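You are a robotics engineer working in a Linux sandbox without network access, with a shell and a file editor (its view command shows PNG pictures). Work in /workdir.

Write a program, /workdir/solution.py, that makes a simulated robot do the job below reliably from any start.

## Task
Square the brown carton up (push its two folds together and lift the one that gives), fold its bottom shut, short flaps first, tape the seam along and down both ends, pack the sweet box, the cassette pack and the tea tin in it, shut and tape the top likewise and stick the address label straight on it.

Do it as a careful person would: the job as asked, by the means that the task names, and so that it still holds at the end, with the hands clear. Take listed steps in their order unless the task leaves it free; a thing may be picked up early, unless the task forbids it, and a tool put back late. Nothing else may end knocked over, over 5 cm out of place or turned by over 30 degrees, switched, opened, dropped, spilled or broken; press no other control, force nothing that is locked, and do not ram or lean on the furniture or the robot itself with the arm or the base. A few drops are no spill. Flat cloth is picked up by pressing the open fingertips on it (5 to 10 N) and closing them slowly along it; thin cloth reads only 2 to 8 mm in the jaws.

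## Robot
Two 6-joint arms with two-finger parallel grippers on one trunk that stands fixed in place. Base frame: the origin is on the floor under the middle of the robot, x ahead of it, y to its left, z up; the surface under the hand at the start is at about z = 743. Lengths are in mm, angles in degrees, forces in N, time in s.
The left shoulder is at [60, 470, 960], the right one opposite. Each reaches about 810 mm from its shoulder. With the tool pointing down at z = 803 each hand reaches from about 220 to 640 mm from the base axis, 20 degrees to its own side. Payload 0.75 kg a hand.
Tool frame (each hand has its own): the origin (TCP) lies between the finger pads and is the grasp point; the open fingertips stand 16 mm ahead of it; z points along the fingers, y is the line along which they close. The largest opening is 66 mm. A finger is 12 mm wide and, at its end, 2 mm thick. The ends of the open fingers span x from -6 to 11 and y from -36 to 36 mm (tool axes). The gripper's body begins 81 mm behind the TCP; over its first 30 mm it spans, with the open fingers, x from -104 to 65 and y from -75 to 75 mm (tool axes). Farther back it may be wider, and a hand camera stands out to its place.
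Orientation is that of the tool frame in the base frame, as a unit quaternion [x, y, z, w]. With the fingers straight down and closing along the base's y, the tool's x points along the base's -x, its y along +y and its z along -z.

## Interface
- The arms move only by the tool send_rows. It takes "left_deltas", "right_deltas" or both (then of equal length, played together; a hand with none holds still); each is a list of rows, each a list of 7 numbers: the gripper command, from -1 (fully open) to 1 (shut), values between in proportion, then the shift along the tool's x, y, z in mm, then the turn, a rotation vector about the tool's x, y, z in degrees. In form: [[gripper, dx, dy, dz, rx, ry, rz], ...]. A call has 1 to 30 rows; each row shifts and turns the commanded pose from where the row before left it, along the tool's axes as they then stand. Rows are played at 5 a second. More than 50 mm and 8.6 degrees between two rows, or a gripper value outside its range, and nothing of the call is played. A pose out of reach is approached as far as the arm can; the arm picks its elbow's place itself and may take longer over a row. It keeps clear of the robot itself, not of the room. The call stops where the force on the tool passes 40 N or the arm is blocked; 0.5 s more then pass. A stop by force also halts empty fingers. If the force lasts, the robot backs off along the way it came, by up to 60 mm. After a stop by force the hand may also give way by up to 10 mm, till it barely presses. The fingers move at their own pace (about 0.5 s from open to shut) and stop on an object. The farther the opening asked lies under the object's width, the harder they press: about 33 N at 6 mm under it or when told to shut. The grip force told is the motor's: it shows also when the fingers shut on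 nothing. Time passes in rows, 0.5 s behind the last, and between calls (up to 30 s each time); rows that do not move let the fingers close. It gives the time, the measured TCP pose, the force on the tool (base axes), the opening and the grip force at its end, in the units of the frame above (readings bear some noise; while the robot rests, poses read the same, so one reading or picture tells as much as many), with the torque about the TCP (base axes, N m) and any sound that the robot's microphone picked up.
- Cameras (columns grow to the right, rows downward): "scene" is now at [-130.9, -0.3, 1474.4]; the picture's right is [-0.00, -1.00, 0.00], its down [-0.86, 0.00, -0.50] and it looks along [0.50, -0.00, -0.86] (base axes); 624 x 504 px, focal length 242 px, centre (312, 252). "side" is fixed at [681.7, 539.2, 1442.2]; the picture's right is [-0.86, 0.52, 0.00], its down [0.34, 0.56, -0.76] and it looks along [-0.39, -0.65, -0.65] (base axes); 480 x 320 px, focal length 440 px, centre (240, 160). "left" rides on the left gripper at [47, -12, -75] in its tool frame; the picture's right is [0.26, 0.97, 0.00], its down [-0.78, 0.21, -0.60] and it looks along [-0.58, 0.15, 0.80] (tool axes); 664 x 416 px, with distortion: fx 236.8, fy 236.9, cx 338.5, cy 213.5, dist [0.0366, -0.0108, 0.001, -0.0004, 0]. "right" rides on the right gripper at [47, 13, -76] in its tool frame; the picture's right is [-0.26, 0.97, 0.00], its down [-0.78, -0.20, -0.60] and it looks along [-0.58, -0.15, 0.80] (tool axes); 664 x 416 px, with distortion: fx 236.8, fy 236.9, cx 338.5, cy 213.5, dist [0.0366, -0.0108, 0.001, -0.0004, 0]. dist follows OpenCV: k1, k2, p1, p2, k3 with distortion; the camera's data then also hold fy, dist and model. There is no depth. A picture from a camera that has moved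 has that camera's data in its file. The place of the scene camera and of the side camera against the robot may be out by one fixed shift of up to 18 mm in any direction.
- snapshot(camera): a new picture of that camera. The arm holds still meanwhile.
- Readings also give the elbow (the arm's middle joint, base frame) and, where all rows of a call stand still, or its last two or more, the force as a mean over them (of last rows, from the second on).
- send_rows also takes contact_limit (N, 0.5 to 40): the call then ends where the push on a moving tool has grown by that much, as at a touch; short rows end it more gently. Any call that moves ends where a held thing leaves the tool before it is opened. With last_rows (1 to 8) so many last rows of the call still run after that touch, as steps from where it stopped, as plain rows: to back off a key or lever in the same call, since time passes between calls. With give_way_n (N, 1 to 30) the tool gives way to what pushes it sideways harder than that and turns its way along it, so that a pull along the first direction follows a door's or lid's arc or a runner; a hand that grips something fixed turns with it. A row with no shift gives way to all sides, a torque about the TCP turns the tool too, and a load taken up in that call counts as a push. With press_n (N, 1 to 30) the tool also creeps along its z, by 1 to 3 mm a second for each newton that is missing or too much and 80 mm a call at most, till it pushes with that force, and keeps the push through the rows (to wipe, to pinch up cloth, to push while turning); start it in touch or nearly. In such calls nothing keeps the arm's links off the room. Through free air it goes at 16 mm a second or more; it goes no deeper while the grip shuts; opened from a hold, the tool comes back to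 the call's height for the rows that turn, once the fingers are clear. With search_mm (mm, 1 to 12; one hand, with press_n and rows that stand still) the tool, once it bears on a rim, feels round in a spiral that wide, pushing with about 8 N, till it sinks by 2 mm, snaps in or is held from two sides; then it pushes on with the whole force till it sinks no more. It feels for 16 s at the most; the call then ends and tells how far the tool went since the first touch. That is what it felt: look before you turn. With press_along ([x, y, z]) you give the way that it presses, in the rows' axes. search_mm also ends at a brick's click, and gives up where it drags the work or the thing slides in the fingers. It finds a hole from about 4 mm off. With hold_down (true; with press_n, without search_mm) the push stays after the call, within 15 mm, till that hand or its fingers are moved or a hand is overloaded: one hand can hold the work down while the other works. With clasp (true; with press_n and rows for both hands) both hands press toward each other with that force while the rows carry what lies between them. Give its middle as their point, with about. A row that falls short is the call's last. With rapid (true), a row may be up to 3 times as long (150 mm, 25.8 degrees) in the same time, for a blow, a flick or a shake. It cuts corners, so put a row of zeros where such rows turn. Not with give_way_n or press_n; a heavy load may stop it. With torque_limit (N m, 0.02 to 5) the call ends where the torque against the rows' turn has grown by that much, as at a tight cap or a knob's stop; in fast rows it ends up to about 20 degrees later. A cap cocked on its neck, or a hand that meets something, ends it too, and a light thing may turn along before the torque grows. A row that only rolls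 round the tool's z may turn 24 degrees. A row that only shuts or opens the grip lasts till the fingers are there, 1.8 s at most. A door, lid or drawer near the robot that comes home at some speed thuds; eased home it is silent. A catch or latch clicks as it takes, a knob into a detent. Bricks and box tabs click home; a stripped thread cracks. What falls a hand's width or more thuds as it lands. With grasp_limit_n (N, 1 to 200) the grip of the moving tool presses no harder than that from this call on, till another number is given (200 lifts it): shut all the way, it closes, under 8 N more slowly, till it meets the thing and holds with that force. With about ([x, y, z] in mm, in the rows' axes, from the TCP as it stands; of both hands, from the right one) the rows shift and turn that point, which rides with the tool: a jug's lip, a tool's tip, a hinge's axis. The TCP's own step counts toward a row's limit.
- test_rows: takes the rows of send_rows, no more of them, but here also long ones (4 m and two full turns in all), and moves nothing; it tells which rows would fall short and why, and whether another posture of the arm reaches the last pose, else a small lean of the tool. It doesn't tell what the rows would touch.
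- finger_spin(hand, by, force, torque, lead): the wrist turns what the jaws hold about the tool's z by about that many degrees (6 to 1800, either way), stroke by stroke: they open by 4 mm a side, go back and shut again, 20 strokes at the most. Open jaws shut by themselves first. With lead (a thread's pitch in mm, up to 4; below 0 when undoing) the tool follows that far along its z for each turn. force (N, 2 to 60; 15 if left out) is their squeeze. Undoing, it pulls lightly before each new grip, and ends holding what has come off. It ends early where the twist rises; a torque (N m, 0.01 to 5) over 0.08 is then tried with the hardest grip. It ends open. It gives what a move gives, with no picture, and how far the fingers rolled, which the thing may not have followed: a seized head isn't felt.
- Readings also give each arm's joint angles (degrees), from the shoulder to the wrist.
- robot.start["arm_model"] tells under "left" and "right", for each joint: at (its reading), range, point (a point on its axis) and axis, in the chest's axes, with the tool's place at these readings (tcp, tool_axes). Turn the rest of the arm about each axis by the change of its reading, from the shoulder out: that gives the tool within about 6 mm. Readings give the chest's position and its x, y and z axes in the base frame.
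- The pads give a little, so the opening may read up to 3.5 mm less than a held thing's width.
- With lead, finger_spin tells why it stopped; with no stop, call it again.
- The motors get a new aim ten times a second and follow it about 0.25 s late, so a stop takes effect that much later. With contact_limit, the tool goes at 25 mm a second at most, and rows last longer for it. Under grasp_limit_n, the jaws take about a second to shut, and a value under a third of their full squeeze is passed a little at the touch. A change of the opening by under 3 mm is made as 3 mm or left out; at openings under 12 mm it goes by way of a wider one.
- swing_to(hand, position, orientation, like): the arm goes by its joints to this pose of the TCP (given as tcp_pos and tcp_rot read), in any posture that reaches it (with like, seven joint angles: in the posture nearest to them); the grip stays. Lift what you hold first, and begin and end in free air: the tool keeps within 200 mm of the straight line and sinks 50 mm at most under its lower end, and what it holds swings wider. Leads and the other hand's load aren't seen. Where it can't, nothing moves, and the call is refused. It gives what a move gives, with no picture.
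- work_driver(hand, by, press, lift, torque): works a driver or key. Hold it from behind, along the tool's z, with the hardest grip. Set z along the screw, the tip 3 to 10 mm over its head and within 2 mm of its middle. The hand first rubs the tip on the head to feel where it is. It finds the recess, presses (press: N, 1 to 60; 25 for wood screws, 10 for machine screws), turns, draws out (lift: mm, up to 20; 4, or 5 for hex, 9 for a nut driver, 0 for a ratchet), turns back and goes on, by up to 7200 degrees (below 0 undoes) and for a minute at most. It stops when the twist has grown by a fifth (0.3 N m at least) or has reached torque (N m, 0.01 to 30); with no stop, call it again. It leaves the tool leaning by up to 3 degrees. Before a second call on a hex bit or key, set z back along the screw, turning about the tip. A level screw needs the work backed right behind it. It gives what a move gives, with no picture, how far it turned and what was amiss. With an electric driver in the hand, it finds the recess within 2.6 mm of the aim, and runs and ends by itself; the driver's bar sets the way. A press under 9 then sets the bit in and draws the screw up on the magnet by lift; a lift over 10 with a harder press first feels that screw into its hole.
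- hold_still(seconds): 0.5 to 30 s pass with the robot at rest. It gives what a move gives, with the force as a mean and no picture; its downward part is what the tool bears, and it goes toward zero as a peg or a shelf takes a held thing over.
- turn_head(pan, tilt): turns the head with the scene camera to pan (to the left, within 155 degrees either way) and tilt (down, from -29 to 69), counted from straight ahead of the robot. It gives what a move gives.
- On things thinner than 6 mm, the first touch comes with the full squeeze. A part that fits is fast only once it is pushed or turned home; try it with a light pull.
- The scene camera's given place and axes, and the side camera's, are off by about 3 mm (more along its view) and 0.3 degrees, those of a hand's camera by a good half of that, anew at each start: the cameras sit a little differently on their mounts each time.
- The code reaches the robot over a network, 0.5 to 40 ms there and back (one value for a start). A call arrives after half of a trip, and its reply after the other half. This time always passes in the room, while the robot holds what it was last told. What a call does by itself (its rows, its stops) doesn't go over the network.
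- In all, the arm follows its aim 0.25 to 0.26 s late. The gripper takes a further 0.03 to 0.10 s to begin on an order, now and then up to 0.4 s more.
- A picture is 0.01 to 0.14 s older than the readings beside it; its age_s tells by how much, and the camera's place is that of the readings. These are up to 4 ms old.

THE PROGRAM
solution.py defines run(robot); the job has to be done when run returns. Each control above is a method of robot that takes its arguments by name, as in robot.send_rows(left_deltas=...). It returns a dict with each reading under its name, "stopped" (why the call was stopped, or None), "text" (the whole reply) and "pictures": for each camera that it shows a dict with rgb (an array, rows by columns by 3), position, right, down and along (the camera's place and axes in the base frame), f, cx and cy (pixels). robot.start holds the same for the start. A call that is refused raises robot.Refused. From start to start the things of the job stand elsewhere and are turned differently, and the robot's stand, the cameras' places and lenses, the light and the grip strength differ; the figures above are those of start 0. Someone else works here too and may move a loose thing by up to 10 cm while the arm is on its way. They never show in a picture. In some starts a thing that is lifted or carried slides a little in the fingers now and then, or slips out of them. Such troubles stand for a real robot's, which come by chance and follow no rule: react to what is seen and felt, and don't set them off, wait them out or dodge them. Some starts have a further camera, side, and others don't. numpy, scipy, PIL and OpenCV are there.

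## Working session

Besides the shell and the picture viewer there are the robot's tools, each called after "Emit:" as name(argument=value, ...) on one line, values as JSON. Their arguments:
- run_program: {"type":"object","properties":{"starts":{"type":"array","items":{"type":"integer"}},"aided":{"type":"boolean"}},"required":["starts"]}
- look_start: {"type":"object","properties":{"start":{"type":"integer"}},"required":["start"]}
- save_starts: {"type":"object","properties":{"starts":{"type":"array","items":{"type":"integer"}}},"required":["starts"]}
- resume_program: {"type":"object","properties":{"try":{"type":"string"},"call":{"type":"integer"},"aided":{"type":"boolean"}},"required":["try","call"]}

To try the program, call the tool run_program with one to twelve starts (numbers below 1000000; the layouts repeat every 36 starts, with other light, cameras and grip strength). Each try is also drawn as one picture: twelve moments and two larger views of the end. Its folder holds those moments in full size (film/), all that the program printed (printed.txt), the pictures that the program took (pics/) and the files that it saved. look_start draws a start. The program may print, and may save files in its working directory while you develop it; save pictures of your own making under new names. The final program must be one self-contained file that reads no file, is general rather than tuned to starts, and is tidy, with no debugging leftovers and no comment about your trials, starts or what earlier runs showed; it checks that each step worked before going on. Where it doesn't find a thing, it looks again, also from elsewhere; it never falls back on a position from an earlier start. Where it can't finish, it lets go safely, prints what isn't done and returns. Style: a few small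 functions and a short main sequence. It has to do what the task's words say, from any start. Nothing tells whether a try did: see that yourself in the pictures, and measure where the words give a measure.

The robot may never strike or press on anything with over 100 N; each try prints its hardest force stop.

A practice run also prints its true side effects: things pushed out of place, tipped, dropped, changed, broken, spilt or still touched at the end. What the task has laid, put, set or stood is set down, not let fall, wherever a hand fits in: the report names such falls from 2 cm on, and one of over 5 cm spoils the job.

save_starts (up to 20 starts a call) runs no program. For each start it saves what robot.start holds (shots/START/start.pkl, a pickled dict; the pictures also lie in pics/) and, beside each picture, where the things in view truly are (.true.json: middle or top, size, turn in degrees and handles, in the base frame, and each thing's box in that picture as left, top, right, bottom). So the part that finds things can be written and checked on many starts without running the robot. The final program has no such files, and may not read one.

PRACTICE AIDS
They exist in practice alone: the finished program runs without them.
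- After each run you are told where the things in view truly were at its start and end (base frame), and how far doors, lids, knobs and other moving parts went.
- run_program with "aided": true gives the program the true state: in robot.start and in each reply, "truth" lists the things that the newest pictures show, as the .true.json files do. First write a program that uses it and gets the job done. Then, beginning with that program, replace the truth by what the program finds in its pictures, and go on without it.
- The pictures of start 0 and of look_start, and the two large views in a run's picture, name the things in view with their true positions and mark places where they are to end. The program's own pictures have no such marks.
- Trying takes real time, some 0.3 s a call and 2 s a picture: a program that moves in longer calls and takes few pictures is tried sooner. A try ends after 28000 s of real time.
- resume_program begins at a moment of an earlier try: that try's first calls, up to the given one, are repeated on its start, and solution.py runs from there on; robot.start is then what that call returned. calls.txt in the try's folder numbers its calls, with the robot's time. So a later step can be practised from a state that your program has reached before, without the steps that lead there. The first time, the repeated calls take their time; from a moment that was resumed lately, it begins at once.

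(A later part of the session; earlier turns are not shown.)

```bash
cd /workdir && cp -r src bak/src108 && wc src/*.py && cat src/p1_math.py src/p2_shapes.py
```

```text
  189   899  6222 src/p1_math.py
  118  1063  6824 src/p2_shapes.py
  204  1345 10584 src/p3_vision.py
  270  1712 14091 src/p4_arms.py
  260  1900 15836 src/p5_cell.py
  287  2762 16655 src/p6_ways.py
  128   898  7879 src/p7_plan.py
  322  1649 16237 src/p8_steps.py
   40   199  1748 src/p9_main.py
 1818 12427 96076 total
"""Make up a flat carton, pack it, tape it and label it with a two-armed robot (mm, degrees, N)."""
import contextlib
import itertools
import re
from collections import namedtuple

import cv2
import numpy as np
from scipy.spatial.transform import Rotation

# ---------------------------------------------------------------- geometry

X, Y, UP = np.eye(3)
ZERO = np.zeros(3)
CORNERS = np.array(list(itertools.product((-1.0, 1.0), repeat=3)))


class Failed(Exception):
    """A step did not work."""


class Refused(Failed):
    """The robot did not take a call."""


class Flawed(Failed):
    """A step is not done well, but the job can go on."""


class Lost(Failed):
    """A thing is not where it should be."""

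    def __init__(self, name):
        super().__init__(f"the {name} is not where it should be")
        self.name = name


def first(entry):
    return entry[0]


def best_of(entries, enough=10, patience=2):
    """The entry with the best rating. The longer the search lasts, the lower a rating is enough to end it."""
    best = None
    for i, entry in enumerate(entries):
        best = max(best or entry, entry, key=first)
        if best[0] > max(enough - i / patience, enough / 2):
            break
    return best


def norm(v):
    return np.linalg.norm(v, axis=-1)


def unit(v):
    return np.asarray(v, float) / norm(v)


def sin(angle):
    return np.sin(np.radians(angle))


def cos(angle):
    return np.cos(np.radians(angle))


def acos(value):
    return np.degrees(np.arccos(np.clip(value, -1, 1)))


def heading(v):
    return np.degrees(np.arctan2(v[1], v[0]))


def wrap(angle, period=360):
    return (angle + period / 2) % period - period / 2


def rot(vector):
    """The rotation matrix of a rotation vector, or those of a list of them."""
    vector = np.radians(np.asarray(vector, float))
    return cv2.Rodrigues(vector)[0] if vector.ndim == 1 else Rotation.from_rotvec(vector).as_matrix()


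def rotvec(R):
    return np.degrees(Rotation.from_matrix(R[:3, :3]).as_rotvec())


def pose(p=ZERO, R=np.eye(3)):
    T = np.zeros(max(np.shape(p)[:-1], R.shape[:-2]) + (4, 4))
    T[..., :3, :3], T[..., :3, 3], T[..., 3, 3] = R, p, 1
    return T


def turn(vector, about=ZERO):
    """The turn by a rotation vector about a point."""
    R = rot(vector)
    return pose(about - R @ about, R)


def inv(T):
    return np.linalg.inv(T)


def apply(T, points):
    points = np.asarray(points, float)
    return points @ T[..., :3, :3].swapaxes(-1, -2) + (T[..., :3, 3] if points.ndim == 1 else T[..., None, :3, 3])


def axes(z, x):
    """The orientation with this z axis whose x axis is nearest to the given one."""
    z = unit(z)
    y = unit(np.cross(z, x))
    return np.column_stack([np.cross(y, z), y, z])


def between(A, B, shares):
    return pose(A[:3, 3] + np.outer(shares, (B - A)[:3, 3]), A[:3, :3] @ rot(np.outer(shares, rotvec(inv(A) @ B))))


def steps(A, B, length, angle):
    """How many steps of this length and angle lead from one pose to the other."""
    turned = acos((np.sum(A[:3, :3] * B[:3, :3]) - 1) / 2)
    return int(max(norm((A - B)[:3, 3]) / length, turned / angle)) + 1


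def shares(count):
    return np.arange(1, count + 1) / count


# ---------------------------------------------------------------- the arms' build

SIDE = {"left": 1, "right": -1}
OTHER = {"left": "right", "right": "left"}
SHOULDER = {hand: np.array([60, 470.0 * side, 960]) for hand, side in SIDE.items()}
UPPER_ARM, FOREARM, HAND, ELBOW_BEND = 305.94, 300.0, 199.8, 11.31
TOOL_AXES = axes(X, -UP)
LOWEST, HIGHEST = np.array([[-100, -95, 28, -166, -99, -166], [120, 65, 168, 166, 120, 166]])


def links(hand, q):
    """The poses of the upper arm, the forearm, the wrist and the tool, for a posture or a list of them."""
    q = (np.asarray(q) * [-SIDE[hand], 1, 1, -SIDE[hand], 1, -SIDE[hand]]).T[..., None]
    waist = rot(UP * q[0])
    upper = pose(SHOULDER[hand], waist @ rot(Y * (q[1] + ELBOW_BEND - 90)))
    fore = pose(apply(upper, X * UPPER_ARM), waist @ rot(Y * (q[1] + q[2] - 90)) @ rot(X * q[3]))
    wrist = fore @ pose(X * FOREARM, rot(Y * q[4]))
    return upper, fore, wrist, wrist @ pose(X * HAND, rot(X * q[5]) @ TOOL_AXES)


def forward(hand, q):
    return links(hand, q)[3]


def inverse(hand, poses, bend=1):
    """The postures along a list of poses, with the wrist bent down (1) or up (-1)."""
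    wrist = poses[:, :3, 3] - HAND * poses[:, :3, 2] - SHOULDER[hand]
    d, waist = np.minimum(norm(wrist), UPPER_ARM + FOREARM), heading(wrist.T)
    lift = acos(wrist[:, 2] / norm(wrist)) - acos((UPPER_ARM**2 + d * d - FOREARM**2) / (2 * UPPER_ARM * d))
    elbow = 180 - acos((UPPER_ARM**2 + FOREARM**2 - d * d) / (2 * UPPER_ARM * FOREARM))
    fore = rot(np.outer(waist, UP)) @ rot(np.outer(lift + elbow - 90, Y))
    M = np.moveaxis(fore.swapaxes(1, 2) @ poses[:, :3, :3] @ TOOL_AXES.T, 0, 2)
    roll, spin = (np.unwrap(heading(bend * np.array(v)), period=360) for v in ((-M[2, 0], M[1, 0]), (M[0, 2], M[0, 1])))
    short = (norm(wrist) - d) / 2
    q = [waist, lift - ELBOW_BEND, elbow + ELBOW_BEND - short, roll, bend * acos(M[0, 0]), spin]
    return np.column_stack(q) * [-SIDE[hand], 1, 1, -SIDE[hand], 1, -SIDE[hand]]


def shifted(hand, start, shift):
    """The posture that shifts the tool. It turns a little where the joints would have to go far to keep it from turning."""
    q, goal = np.array(start, float), pose(shift) @ forward(hand, start)
    for _ in range(6):
        T = forward(hand, q + np.eye(7, 6, -1))
        now, *nudged = np.hstack([T[:, :3, 3] - goal[:3, 3], 80 * (T - goal)[:, :3, :3].reshape(7, 9)])
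        J = np.array(nudged) - now
        q = np.clip(q - np.linalg.solve(J @ J.T + 0.2 * np.eye(6), J @ now + 0.2 * (q - start)), LOWEST, HIGHEST)
    return q


def joint_torques(hand, q, force, point):
    """The torques (N m) with which a point of the tool pushes with this force."""
    upper, fore, wrist, tool = links(hand, q)
    mirror = -SIDE[hand]
    ways = [mirror * UP, upper[:3, 1], upper[:3, 1], mirror * fore[:3, 0], wrist[:3, 1], mirror * wrist[:3, 0]]
    levers = apply(tool, point) - np.array([upper, upper, fore, wrist, wrist, wrist])[:, :3, 3]
    return np.cross(ways, levers) @ force / 1000


# ---------------------------------------------------------------- shapes

# A block's pose, its half sizes, the lines that show on it, and its colour where that helps to find it.
Part = namedtuple("Part", "T half edges colour")
EDGE_ENDS = [(i, j) for i in range(8) for j in range(i) if bin(i ^ j).count("1") == 1]
NO_EDGES = np.zeros((0, 2, 3))
PURPLE, BLUE, GREEN, RED = (95, 48, 80), (45, 78, 130), (65, 105, 58), (175, 58, 48)
BROWN, BLACK, WHITE = (165, 120, 78), (52, 50, 48), (205, 188, 168)


def block(T, low, high, colour=None):
    low, high = np.array(low, float), np.array(high, float)
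    half = np.abs(high - low) / 2
    return Part(T @ pose((low + high) / 2), half, (CORNERS * half)[EDGE_ENDS], colour)


def drum(T, centre, radius, low, high, colour=None, rims=(1,)):
    angles, half = np.linspace(0, 360, 17 if radius > 20 else 11), (high - low) / 2
    ring = np.column_stack([cos(angles), sin(angles), 0 * angles]) * radius / cos(0.42 * angles[1])
    edges = np.concatenate([np.stack([ring[:-1], ring[1:]], 1) + UP * rim * half for rim in rims])
    return Part(T @ pose([*centre, low + half]), np.array([0.8 * radius, 0.8 * radius, half]), edges, colour)


def balls(radius, *points):
    return np.array([[*point, radius] for point in points], float)


GRIPPER = [((-38, -75, -111), (38, 75, -72)), ((-104, -28, -125), (-38, 28, -75)), ((38, -28, -105), (65, 28, -68))]
LINK_BALLS = [balls(55, (200, 0, 20), (300, 0, 20)), balls(42, *np.outer(range(60, 301, 60), X)),
              balls(38, X * 40, X * 70),
              np.vstack([balls(21, *itertools.product((-19, 19), (-56, -19, 19, 56), [-91])),
                         balls(28, (-80, 0, -100), (-55, 0, -100)), balls(18, (48, 0, -86)),
                         *[balls(0, *itertools.product(*zip(*box))) for box in GRIPPER]])]
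BODY_BALLS = sum(map(len, LINK_BALLS))
PLATE_TOP = 833
PLATE = block(pose(), (-310, -605, 770), (176, 605, PLATE_TOP))
TRUNK = [PLATE, block(pose(), (-250, -45, 830), (-160, 45, 1400)), block(pose(), (-250, -70, 1380), (-80, 70, 1550)),
         *[block(pose(place), (-70, -70, -130), (70, 70, 20)) for place in SHOULDER.values()]]
FINGER_EDGES = np.array([[(8.9, 35.7, 13), (14.6, 47.5, -15)], [(-0.8, 32.5, 13), (-19.5, 37.6, -40)]])     # as a hand's camera sees them


def finger_points(width, side):
    """The corners of a finger in the tool frame."""
    sections = [(16, -6, 7, 2.5), (-38, -12, 22, 25), (-66, -14, 22, 26)]
    return np.array([[x, side * (width / 2 + y), z] for z, a, b, t in sections for x in (a, b) for y in (0, t)])


def arm_balls(hand, q, width, held):
    """The middles and radii of balls that fill an arm and what it holds, for a list of postures."""
    fingers = [balls(r, (2, side * (width / 2 + y), z)) for side in (1, -1)
               for y, z, r in ((1, 12, 4), (6, -10, 9), (12, -35, 15), (13, -58, 17))]
    sets = [*LINK_BALLS[:3], np.vstack([LINK_BALLS[3], *fingers, held])]
    return np.concatenate([apply(T, s[:, :3]) for T, s in zip(links(hand, q), sets)], 1), np.vstack(sets)[:, 3]


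def arm_parts(hand, q):
    upper, fore, wrist, tool = links(hand, q)
    return [block(upper, (-30, -45, -40), (335, 45, 85)), block(fore, (-30, -42, -42), (325, 42, 42)),
            block(wrist, (0, -35, -35), (90, 35, 35)), *[block(tool, *box) for box in GRIPPER]]


def distance(points, parts):
    """How far each point is from the nearest of the parts; below 0 inside of one."""
    nearest = np.full(points.shape[:-1], 999.0)
    for part in parts:
        out = np.abs(apply(inv(part.T), points)) - part.half
        nearest = np.minimum(nearest, norm(np.maximum(out, 0)) + np.minimum(out.max(-1), 0))
    return nearest


CARD = 3.5                          # the carton's board
LENGTH, WIDTH, FLAP = 220, 150, 75.5
END, FLANK, LID = LENGTH / 2 + CARD, WIDTH / 2 + CARD, 54.7     # from its middle to its outer faces
LONG, SHORT = [0, 2], [1, 3]        # the flaps, counted round the carton
NEAR, FAR = LONG
STAND = 53.5 + FLAP                 # and to the ends of its unfolded flaps


def carton_walls(T, square):
    """Each wall's frame (x along it, y into the carton, z to the upper flaps), half length and half height."""
    corner = T @ pose((-LENGTH / 2 - WIDTH / 2 * cos(square), -WIDTH / 2 * sin(square), 0))
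    for length, height, bend in [(LENGTH, 53, square), (WIDTH, 49, 180 - square)] * 2:
        yield corner @ pose((length / 2, -CARD / 2, 0)), length / 2, height
        corner = corner @ pose(X * length, rot(UP * bend))


def carton_parts(T, square, upper, lower):
    """The walls and flaps. upper and lower are the angles of the flaps at either end, or None where that end is taped."""
    ends = {1: upper, -1: lower}
    parts = [block(T, (-END + 3, -FLANK, way * 47), (END - 3, FLANK, way * LID), BROWN) for way in ends if ends[way] is None]
    parts = [part._replace(edges=part.edges[part.edges[..., 2].min(1) > 0]) for part in parts]
    for i, (wall, length, height) in enumerate(carton_walls(T, square)):
        parts.append(block(wall, (-length, -CARD / 2, -height), (length, CARD / 2, height), BROWN))
        for way in (way for way in ends if ends[way] is not None):
            hinge, half = wall @ pose(UP * way * height, rot(-X * way * ends[way][i])), length - (1, 4)[i % 2]
            parts.append(block(hinge, (-half, -CARD / 2, 0), (half, CARD / 2, way * FLAP), BROWN))
    return parts


GOODS = {"sweet box": (150, 44, 36), "cassette pack": (110, 36, 70), "tea tin": (54, 54, 70)}
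ROLLER = np.array([141.0, -51, 29])      # on the tape gun
GUN_BALLS = np.vstack([balls(32, (60, 10, 29), (8, 10, 29), (34, 36, 29), (34, -16, 29)), balls(18, (-140, -17, 29)),
                       balls(29, (128, -40, 29), (90, -30, 29))])
HINGE = np.array([LENGTH + CARD, WIDTH + CARD]) / 2      # how far the short and the long flaps' hinges are from the middle
# How the goods may come to lie after a fall.
TOPPLED = {name: pose((0, GOODS[name][2] / 2, GOODS[name][1] / 2), rot(X * 90)) for name in ("cassette pack", "tea tin")}

OFFERED = pose((0, -38.4, 75))      # the label on its feeder
SHAPES = {
    "sweet box": lambda T: [block(T, (-75, -22, 0), (75, 22, 36), PURPLE)],
    "cassette pack": lambda T: [block(T, (-55, -18, 0), (55, 18, 70), BLUE)],
    "tea tin": lambda T: [drum(T, (0, 0), 27, 0, 70, GREEN, (1, -1))],
    "tape gun": lambda T: [block(T, (-153, -27.3, 14), (-25.5, -8, 42), RED), drum(T, (35, 8.5), 38.5, 52, 52.5, RED),
                           drum(T, (35, 8.5), 54, 3, 52.5), drum(T, ROLLER[:2], 12, 3, 53)],
    "label": lambda T: [block(T, (-30, -45, 0.2), (30, 45, 0.3), WHITE)],
    "feeder": lambda T: [block(T, (-59.3, -49.5, 0), (59.3, 58, 73.3), BLACK), *SHAPES["label"](T @ OFFERED)],
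    "leaflet": lambda T: [block(T @ pose(Y * -92, rot(X * 61.3)), (-211, 0, -0.5), (211, 302, 0), WHITE)],
}
```

```bash
cd /workdir && cat src/p3_vision.py
```

```text
# ---------------------------------------------------------------- matching shapes to pictures


class View:
    """A picture, with the arms' readings at that moment."""

    def __init__(self, camera, picture, joints, widths):
        self.camera, self.picture, self.joints, self.widths = camera, picture, joints, widths
        self.rgb = np.ascontiguousarray(picture["rgb"], np.uint8)
        self.told = pose(picture["position"], axes(picture["along"], picture["right"]))
        self.blurs, self.mask = {}, None

    def place(self, state):
        """Where the camera truly is."""
        error = state[self.camera + " camera"]
        if self.camera == "scene":
            return pose(self.told[:3, 3] + error[:3], rot(error[3:]) @ self.told[:3, :3])
        hand, q = self.camera, self.joints[self.camera]
        return forward(hand, q + state[hand]) @ inv(forward(hand, q)) @ self.told @ pose(error[:3], rot(error[3:]))

    def pixels(self, points):
        """The pixels of points given in the camera's axes."""
        c, z = self.picture, np.maximum(points[..., 2], 1.0)
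        x, y = points[..., 0] / z, points[..., 1] / z
        if c.get("dist") is not None:
            r = np.minimum(x * x + y * y, 3.0)
            bulge = 1 + c["dist"][0] * r + c["dist"][1] * r * r
            x, y = x * bulge + c["dist"][3] * r, y * bulge + c["dist"][2] * r
        return np.clip(np.stack([c["cx"] + c["f"] * x, c["cy"] + c.get("fy", c["f"]) * y], -1) - 0.5, -9000, 9000)

    def project(self, state, points):
        return self.pixels(apply(inv(self.place(state)), points))

    def blurred(self, sigma):
        if sigma not in self.blurs:
            self.blurs[sigma] = cv2.GaussianBlur(np.sqrt(self.rgb.astype(np.float32) + 10) / 6, (0, 0), sigma)
        return self.blurs[sigma]

    def clear(self, state):
        """The mask of the pixels that no arm hides."""
        if self.mask is not None:
            return self.mask
        mask = np.zeros(self.rgb.shape[:2], np.uint8)
        mask[2:-2, 2:-2] = 1
        for hand in SIDE:
            q = self.joints[hand] + state[hand]
            hulls = [apply(forward(hand, q), finger_points(self.widths[hand], side)) for side in (1, -1)]
            if hand != self.camera:
                hulls += [apply(part.T, CORNERS * part.half) for part in arm_parts(hand, q)]
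            for hull in hulls:
                hull = apply(inv(self.place(state)), hull)
                if hull[:, 2].min() > 5:
                    cv2.fillConvexPoly(mask, cv2.convexHull(self.pixels(hull).astype(np.int32)), 0)
        self.mask = cv2.erode(mask, np.ones((3, 3) if self.camera == "scene" else (15, 15), np.uint8))
        return self.mask


def sample(image, uv):
    flat = uv.reshape(-1, 2).astype(np.float32)
    grid = np.resize(flat, (len(flat) // 1000 + 1, 1000, 2))
    values = cv2.remap(image, grid, None, cv2.INTER_LINEAR, borderMode=cv2.BORDER_REPLICATE)
    return values.reshape(-1, *image.shape[2:])[:len(flat)].reshape(uv.shape[:-1] + image.shape[2:])


def hidden(eye, points, parts):
    result = np.zeros(points.shape[:-1], bool)
    for part in parts:
        start, half = apply(inv(part.T), eye), part.half - 0.3
        if half.min() > 0:
            ray = apply(inv(part.T), points) - start + 1e-9
            a, b = (-half - start) / ray, (half - start) / ray
            enter, leave = np.minimum(a, b).max(-1), np.maximum(a, b).min(-1)
            result |= (enter < leave) & (enter > 0) & (enter < 1)
    return result


def seen_strokes(view, state, parts, others=(), pixels=10, masked=True):
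    """Short pieces of the parts' edges that are in sight: the part of each, and its ends on that part."""
    eye, owners, ends = view.place(state)[:3, 3], [], [NO_EDGES]
    for i, part in enumerate(parts):
        for a, b in part.edges:
            away = norm(apply(part.T, (a + b) / 2) - eye)
            size = max(min(12, away / 15), pixels * away / view.picture["f"])
            if norm(b - a) > 6:
                cuts = np.linspace(a, b, max(1, round(norm(b - a) / size)) + 1)
                ends.append(np.stack([cuts[:-1], cuts[1:]], 1) / part.half)
                owners += [i] * (len(cuts) - 1)
    owners, ends = np.array(owners, int), np.concatenate(ends)
    world = stroke_ends(parts, owners, ends)
    local = apply(inv(view.place(state)), world)
    uv = view.pixels(local)
    keep = (local[..., 2].min(1) > 15) & (norm(uv[:, 1] - uv[:, 0]) > 2) & ~hidden(eye, world.mean(1), [*parts, *others])
    if masked:
        keep &= sample(view.clear(state), uv).all(1)
    return owners[keep], ends[keep]


def stroke_ends(parts, owners, ends):
    T = np.array([part.T * (*part.half, 1) for part in parts])[owners]
    return np.einsum("nij,nkj->nki", T[:, :3, :3], ends) + T[:, None, :3, 3]


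def across(uv, count=5):
    """Points along strokes given by their ends, and the strokes' normals."""
    way = uv[..., 1, :] - uv[..., 0, :]
    points = uv[..., :1, :] + way[..., None, :] * np.linspace(0.1, 0.9, count)[:, None]
    return points, way[..., ::-1] * (1, -1) / (norm(way)[..., None] + 1e-6)


def edge_score(view, uv, sigma):
    """For each stroke, how clearly (0 to 1) the picture has an edge along it."""
    points, normal = across(uv, 3)
    reach, image = normal[..., None, :] * (0.5 + sigma), view.blurred(sigma)
    steps = sample(image, points + reach) - sample(image, points - reach)
    mean = steps.mean(-2)
    strength = np.maximum(norm(mean) - 0.8 * norm(steps - mean[..., None, :]).mean(-1), 0)
    return strength / (strength + 0.08)


def likeness(view, uv, colour):
    """How like the colour (0 to 1) these pixels are, in any light."""
    ratio = 2 * np.log(sample(view.blurred(0.7), uv) * 6 / np.sqrt(np.add(colour, 10)))
    light = ratio.mean(-1, keepdims=True)
    return np.exp(-((ratio - light) ** 2).sum(-1) / 0.09 - light[..., 0] ** 2 / 0.6)


def find_edges(view, uv, reach):
    """For each stroke the nearest clear edge: a point on it, its normal and a weight."""
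    points, normal = across(uv, 7)
    offsets = np.arange(-reach - 1.5, reach + 1.6, 0.5)
    profile = sample(view.blurred(0.7), points[:, None] + offsets[:, None, None] * normal[:, None, None]).mean(2)
    slope, offsets = norm(profile[:, 2:] ** 2 - profile[:, :-2] ** 2), offsets[2:-2]
    slope /= 2 * profile.mean((1, 2))[:, None]
    before, peak, after = slope[:, :-2], slope[:, 1:-1], slope[:, 2:]
    merit = ((peak >= before) & (peak > after)) * peak / (peak + 0.06) * np.exp(-0.7 * (offsets / reach) ** 2)
    pick = np.arange(len(uv)), merit.argmax(1)
    fine = 0.25 * (after[pick] - before[pick]) / (np.abs(2 * peak[pick] - before[pick] - after[pick]) + 1e-6)
    weight = np.clip((peak[pick] - 0.015) / 0.04, 0, 1) * (merit[pick] > 0)
    return uv.mean(1) + normal * (offsets[pick[1]] + np.clip(fine, -1, 1))[:, None], normal, weight


def fit_edges(views, state, shape, priors, others=(), reaches=(4, 3, 2, 1.5)):
    """Adjust the entries of state named in priors (mean, spread) till shape() lies on the pictures' edges.

    Gives, for each view, the share of the strokes that met an edge."""
    slots = [(name, i) for name, (_, spread) in priors.items() for i in np.flatnonzero(spread)]
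    mean, spread = (np.array([priors[name][k][i] for name, i in slots], float) for k in (0, 1))
    for reach in reaches:
        parts = shape()
        strokes = [seen_strokes(view, state, parts, others) for view in views]
        found = [find_edges(view, view.project(state, stroke_ends(parts, *s)), reach)
                 for view, s in zip(views, strokes)]

        def misses():
            now = shape()
            return np.concatenate([((view.project(state, stroke_ends(now, *s)).mean(1) - f[0]) * f[1]).sum(1)
                                   for view, s, f in zip(views, strokes, found)])

        miss, weight, columns = misses(), np.concatenate([f[2] for f in found]), []
        for name, i in slots:
            state[name][i] += 0.02
            columns.append((misses() - miss) / 0.02)
            state[name][i] -= 0.02
        J, step = np.array(columns).T, np.zeros(len(slots))
        pull = (np.array([state[name][i] for name, i in slots]) - mean) / spread**2
        for scale in np.geomspace(reach, 0.25 * reach, 6):
            w = weight / (1 + ((miss + J @ step) / scale) ** 2) ** 2
            step = -np.linalg.solve(J.T @ (J * w[:, None]) + np.diag(spread**-2.0), J.T @ (w * miss) + pull)
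        for (name, i), change in zip(slots, step):
            state[name][i] += change
    met = np.split(weight * (np.abs(miss + J @ step) < 1), np.cumsum([len(f[2]) for f in found])[:-1])
    return np.array([m.sum() / (len(m) + 3) for m in met])


def match(view, state, parts, others, shifts, blur):
    """How well (0 to 1) the parts match the picture by edges and colour when they are moved by each of the shifts."""
    def mean_in_sight(values, points):
        seen = ~hidden(view.place(state)[:3, 3], points, others) * sample(view.clear(state), view.project(state, points))
        return (values * seen).sum(1) / (seen.sum(1) + 0.1 * seen.shape[1] + 0.1)

    inside = 0.75 * CORNERS if len(parts) > 1 else np.vstack([CORNERS * (share, 0.75, 0.75) for share in (0.2, 0.5, 0.75, 0.9)])
    spots = [(apply(part.T, inside * part.half) + shifts[:, None], part.colour) for part in parts if part.colour]
    colours = mean_in_sight(np.hstack([likeness(view, view.project(state, points), colour) for points, colour in spots]),
                            np.hstack([points for points, _ in spots]))
    likely, edges = colours >= 0.75 * colours.max(), np.zeros(len(shifts))
    ends = stroke_ends(parts, *seen_strokes(view, state, parts, (), 9 * blur, masked=False))
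    if len(ends):
        ends = ends[::len(ends) // 120 + 1] + shifts[likely, None, None]
        edges[likely] = mean_in_sight(edge_score(view, view.project(state, ends), blur), ends.mean(2))
    return edges * np.sqrt(colours)


def search(score, start, spread, count=300, rounds=6):
    """The best of clouds of trial values that close in on the highest score."""
    random = np.random.default_rng(0)
    mean, cover, best = np.array(start, float), np.diag(np.square(spread, dtype=float)), np.array(start, float)
    for _ in range(rounds):
        trials = np.vstack([best, random.multivariate_normal(mean, cover, count)])
        elite = trials[np.argsort(-score(trials))[:max(8, count // 15)]]
        cover = 0.5 * (elite - mean).T @ (elite - mean) / len(elite) + 0.5 * np.atleast_2d(np.cov(elite.T))
        best, mean = elite[0], elite.mean(0)
    return best
```

```bash
cd /workdir && cat src/p4_arms.py
```

```text
# ---------------------------------------------------------------- moving the arms

LAG = np.array([0.15, 0.47, 0.34, 0.14, 0.22, 0.19])    # how far each joint trails its command by friction, when unloaded
GIVE = np.array([0.39, 0.36, 0.2, 0.9, 0.25, 2.5])      # how far each gives way per N m
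OWN_WEIGHT = 7.6 * UP, -136 * UP                        # what the arm has to lift of itself, and where in the tool frame
MARGIN = 25                                             # kept round the arms on free ways

# A pose of the tool, the force with which one of its points is to push, and the jaws' opening.
Aim = namedtuple("Aim", "T force point width", defaults=(ZERO, ZERO, None))
# What a hand holds, the tool's pose on it, its weight and, in the tool frame, balls that fill it, its middle and its top.
Load = namedtuple("Load", "name grip weight balls middle top")
NO_LOAD = Load(None, None, 0, np.zeros((0, 4)), ZERO, ZERO)


def load_of(name, grip):
    weight, body = (5, GUN_BALLS) if name == "tape gun" else (1, balls(3, *(CORNERS + UP) * GOODS[name] / 2 + UP * 12 * (CORNERS < 0)))
    return Load(name, grip, weight, np.column_stack([apply(inv(grip), body[:, :3]), body[:, 3]]), apply(inv(grip), (20, 0, 29)), grip[2, :3])


class Arm:
    """An arm: where it is meant to be, and what its soft joints have to be told for that."""

    def __init__(self, hand, state, reading):
        self.hand, self.state, self.bias, self.load = hand, state, np.zeros(6), NO_LOAD
        self.width, self.exact = reading[hand + "_width"], False
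        self.read(reading)
        self.meant, self.sent, self.sent_pose, self.way, self.force = self.joints, self.joints, self.told, np.zeros(6), ZERO

    def read(self, reading):
        self.joints = np.delete(np.array(reading[self.hand + "_joint angles"], float), 2)
        self.opening = reading[self.hand + "_width"]
        self.told = pose(reading[self.hand + "_tcp_pos"], Rotation.from_quat(reading[self.hand + "_tcp_rot"]).as_matrix())

    @property
    def q(self):
        return self.meant + self.state[self.hand]

    @property
    def aim(self):
        return forward(self.hand, self.q)

    @property
    def tool(self):
        """Where the tool truly is."""
        return forward(self.hand, self.joints + self.state[self.hand])

    def posture(self, T):
        """The posture for a pose that is nearest to the present one."""
        options = [self.q + wrap(inverse(self.hand, T[None], bend)[0] - self.q) for bend in (1, -1)]
        return min(options, key=lambda q: norm(q - self.q) - 20 * min(leeway(q), 0))

    def balls(self, postures, width=None):
        return arm_balls(self.hand, postures, self.opening if width is None else width, self.load.balls)

    def command(self, q, force=ZERO, point=ZERO):
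        """The joint command that takes the arm on to this posture, pushing with this force."""
        self.way = np.clip(self.way + (q - self.q) * 10, -1, 1)
        self.meant, self.force = q - self.state[self.hand], force
        sag = GIVE * (joint_torques(self.hand, q, *OWN_WEIGHT) + joint_torques(self.hand, q, UP * self.load.weight, self.load.middle))
        push, lag = GIVE * joint_torques(self.hand, q, force, point), (LAG + 0.42 * np.abs(sag)) * self.way
        return np.clip(self.meant + sag + push + lag + self.bias, LOWEST - 4, HIGHEST + 4)

    def line(self, aim, count):
        """Commands and openings for a straight way in so many steps."""
        postures = inverse(self.hand, between(self.aim, aim.T, shares(count)), np.sign(self.q[4]))
        if leeway(postures) < -8 or np.abs(postures[0] - self.q).max() > 170:
            raise Failed(f"the {self.hand} arm does not reach")
        forces = self.force + np.outer(shares(count), aim.force - self.force)
        widths = np.linspace(self.width, self.width if aim.width is None else aim.width, count + 1)[1:]
        self.width = widths[-1]
        return [(self.command(q, force, aim.point), width) for q, force, width in zip(postures, forces, widths)]

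    def row(self, sent, width):
        step = inv(self.sent_pose) @ forward(self.hand, sent)
        self.sent, self.sent_pose = sent, forward(self.hand, sent)
        return [float(v) for v in (np.clip(1 - width / 33, -1, 1), *step[:3, 3], *rotvec(step))]


def rows_needed(hand, a, b):
    return max(steps(forward(hand, a), forward(hand, b), 40, 6.5), int(np.abs(b - a).max() / 12) + 1)


def glide(a, b, step):
    """Postures from one to another, by about so many millimetres."""
    return a + np.outer(shares(int(np.abs((b - a) * [10, 10, 8, 4, 6, 4]).max() / step) + 1), b - a)


def leeway(postures):
    """How near the joints come to their ends. The last degrees of a stretching elbow add little reach."""
    return min(((postures - LOWEST) / (1, 1, 2, 1, 1, 1)).min(), (HIGHEST - postures).min())


def dense(poses, length, angle):
    return np.concatenate([[poses[0]], *[between(A, B, shares(steps(A, B, length, angle))) for A, B in zip(poses, poses[1:])]])


class Arms:
    """Both arms, with straight moves and free ways round what obstacles() lists."""

    def __init__(self, robot, state, obstacles):
        self.robot, self.state, self.obstacles = robot, state, obstacles
        self.arm = {hand: Arm(hand, state, robot.start) for hand in SIDE}

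    def __getitem__(self, hand):
        return self.arm[hand]

    def call(self, control, **arguments):
        """Gives why the call was stopped, where that does no harm."""
        try:
            reading = getattr(self.robot, control)(**arguments)
        except self.robot.Refused as refusal:
            raise Refused(str(refusal)) from None
        trouble = reading["stopped"] or next((key for key in reading if "out of reach" in key), None)
        for arm in self.arm.values():
            arm.read(reading)
            if reading["stopped"] or trouble and arm.hand + "_deltas" in arguments:
                arm.sent, arm.sent_pose, arm.exact = arm.joints, arm.told, False
        emptied = [hand for hand in SIDE if trouble and "the held thing left" in trouble and (f"({hand} hand)" in trouble or hand == arguments.get("hand"))]
        if trouble and not emptied:
            raise Failed(trouble)
        for hand, arm in self.arm.items():
            if arm.load.name and (hand in emptied or arm.opening < arm.width + 2):
                name, arm.load = arm.load.name, NO_LOAD
                raise Lost(name)
        return trouble

    def play(self, commands, **options):
        """Send the hands' lists of joint commands and openings as rows."""
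        moments, last = [], {hand: self[hand].sent for hand in commands}
        for moment in zip(*commands.values()):
            moment = dict(zip(commands, moment))
            count = max(rows_needed(hand, last[hand], sent) for hand, (sent, _) in moment.items())
            moments += [{hand: (last[hand] + share * (sent - last[hand]), width) for hand, (sent, width) in moment.items()}
                        for share in shares(count)]
            last = {hand: sent for hand, (sent, _) in moment.items()}
        for i in range(0, len(moments), 30):
            rows = {hand + "_deltas": [self[hand].row(*m[hand]) for m in moments[i:i + 30]] for hand in commands}
            stop = self.call("send_rows", **rows, **options)
            if stop:
                done = i + int(re.search(r"\d+", stop)[0])
                return self.play({hand: [m[hand] for m in moments[max(done - 1, 1):]] for hand in commands})

    def move(self, step=30, **paths):
        """Move one hand or both in straight lines, by so many millimetres a row."""
        commands = {hand: [] for hand in paths}
        for moment in zip(*paths.values()):
            count = max(steps(self[hand].aim, aim.T, step, 2 + step / 6) for hand, aim in zip(paths, moment))
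            for hand, aim in zip(paths, moment):
                commands[hand] += self[hand].line(aim, count)
        self.play(commands)

    def follow(self, paths, **legs):
        """Run these legs of the hands' paths, each by so many millimetres a row. The leg "near" ends in free air."""
        for leg, step in legs.items():
            moves = {hand: path[leg] for hand, path in paths.items() if leg in path}
            self.move(step, **moves)
            if leg == "near":
                self.learn(*moves)

    def grip(self, hand, width, force=200):
        self[hand].width = width
        self.play({hand: [(self[hand].sent, width)] * 2}, grasp_limit_n=force)
        return self[hand].opening

    def ease(self, hand):
        """Stop pushing, and let go of what is pinched."""
        arm = self[hand]
        if not arm.load.name and arm.width > 10:
            arm.width = max(arm.width, 50)
        self.play({hand: [(arm.command(arm.joints + self.state[hand]), arm.width)]})

    def wait(self, seconds):
        self.call("hold_still", seconds=seconds)

    def learn(self, *hands):
        """In free air: make up from now on for what the joints fall short by."""
        for hand in hands:
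            self[hand].bias += 0.2 * np.clip(self[hand].meant - self[hand].joints, -1.5, 1.5)

    def room(self, hand, postures, parts):
        """For each posture and ball of an arm, the distance to the parts and to the other arm."""
        other = self[OTHER[hand]]
        (middles, radii), (places, sizes) = self[hand].balls(postures), other.balls([other.q])
        room = np.minimum(distance(middles, parts), (norm(middles[:, :, None] - places[0]) - sizes).min(2))
        return room - radii, middles

    def rate(self, hand, path, parts, load=NO_LOAD):
        """How well an arm can follow a path (below 0: not at all), and its postures on the way."""
        aims = [aim for leg in path.values() for aim in leg]
        ratings, poses = [], dense([aim.T for aim in aims], 40, 15)
        for bend in (1, -1):
            postures = inverse(hand, poses, bend)
            rating = min(leeway(postures), 12)
            if rating > -6:
                swing = np.abs(np.diff(postures[:, 3], prepend=postures[0, 3])).max()
                middles, radii = arm_balls(hand, postures, max(aim.width or 0 for aim in aims), load.balls)
                height = (middles[..., 2] - radii)[:, :BODY_BALLS].min() - self.state["table"][3]
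                rating = min(rating, (distance(middles, parts) - radii - 5).min() / 2, height, (90 - swing) / 5, np.abs(postures[:, 4]).min() - 5)
            ratings.append((rating - np.abs(postures[:, 3]).max() / 100, postures))
        return max(ratings, key=first)

    def choose(self, hand, paths, parts, load=NO_LOAD):
        """The best of some paths, earlier ones being liked better: its rating, the postures on it and the path."""
        return best_of((*self.rate(hand, path, parts, load), path) for path in paths)

    def route(self, hand, goal, but):
        """Postures through which an arm gets to the goal without touching anything."""
        arm, parts, random = self[hand], self.obstacles(*but), np.random.default_rng(0)
        end_room, end_places = self.room(hand, np.array([arm.q, goal]), parts)

        def clear(a, b, margin):
            postures = glide(a, b, 25)
            room, places = self.room(hand, postures, parts)
            needed = np.where(norm(places[:, None] - end_places) < 130, end_room - 4, margin).min(1)
            tops = forward(hand, postures)[:, 2, :3] @ arm.load.top
            return (room >= np.minimum(needed, margin)).all() and tops.min() > -0.25

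        if clear(arm.q, goal, MARGIN):
            return [goal]
        for margin in (MARGIN, MARGIN / 3):
            shifts = [UP * 70, UP * 150, UP * 250, *random.normal((-40, 0, 130), 90, (8, 3))]
            outs, ins = ([end, *[q for q in (shifted(hand, end, s) for s in shifts) if clear(end, q, margin)]]
                         for end in (arm.q, goal))
            ways = [[a, b] for a in outs for b in ins]
            for _ in range(150):
                a, b = random.choice(outs), random.choice(ins)
                ways.append([a, np.clip(random.normal((a + b) / 2 - [0, 20, 0, 0, 0, 0], 25), LOWEST, HIGHEST), b])
            for way in sorted(ways, key=lambda way: norm(np.diff([arm.q, *way, goal], axis=0)).sum()):
                if all(clear(a, b, margin) for a, b in zip(way, way[1:])):
                    return [*way, goal]
        raise Failed(f"the {hand} arm finds no free way")

    def jump(self, hand, sent):
        """Go to a nearby command by the joints. Unlike rows this gets through a straight wrist, and leaves no doubt where the command is."""
        arm, T = self[hand], forward(hand, sent)
        try:
            self.call("swing_to", hand=hand, position=T[:3, 3].tolist(), like=np.insert(sent, 2, 0).tolist(),
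                      orientation=Rotation.from_matrix(T[:3, :3]).as_quat().tolist())
            arm.sent, arm.sent_pose, arm.exact = sent, T, True
        except Refused:
            self.play({hand: [(sent, arm.width)]})

    def swing(self, hand, goals, step=40):
        """Move an arm through some postures."""
        arm, rows = self[hand], []
        for a, b in zip([arm.q, *goals], goals):
            commands = [(arm.command(q), arm.width) for q in glide(a, b, step)]
            for straight, group in itertools.groupby(commands, lambda command: abs(command[0][4]) < 10):
                if straight:
                    self.play({hand: rows})
                    rows = []
                    for sent, _ in list(group)[::-8][::-1]:
                        self.jump(hand, sent)
                else:
                    rows += group
        self.play({hand: rows})

    def travel(self, hand, goal, width=None, but=()):
        """Take an arm to a posture by a free way."""
        arm = self[hand]
        if width is not None and width < arm.width:
            self.grip(hand, width)
        self.swing(hand, self.route(hand, goal, but), 25 if arm.load.weight else 40)
        if not arm.exact:
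            self.jump(hand, arm.sent)
        self.learn(hand)
        if width is not None and width > arm.width:
            self.grip(hand, width)
```

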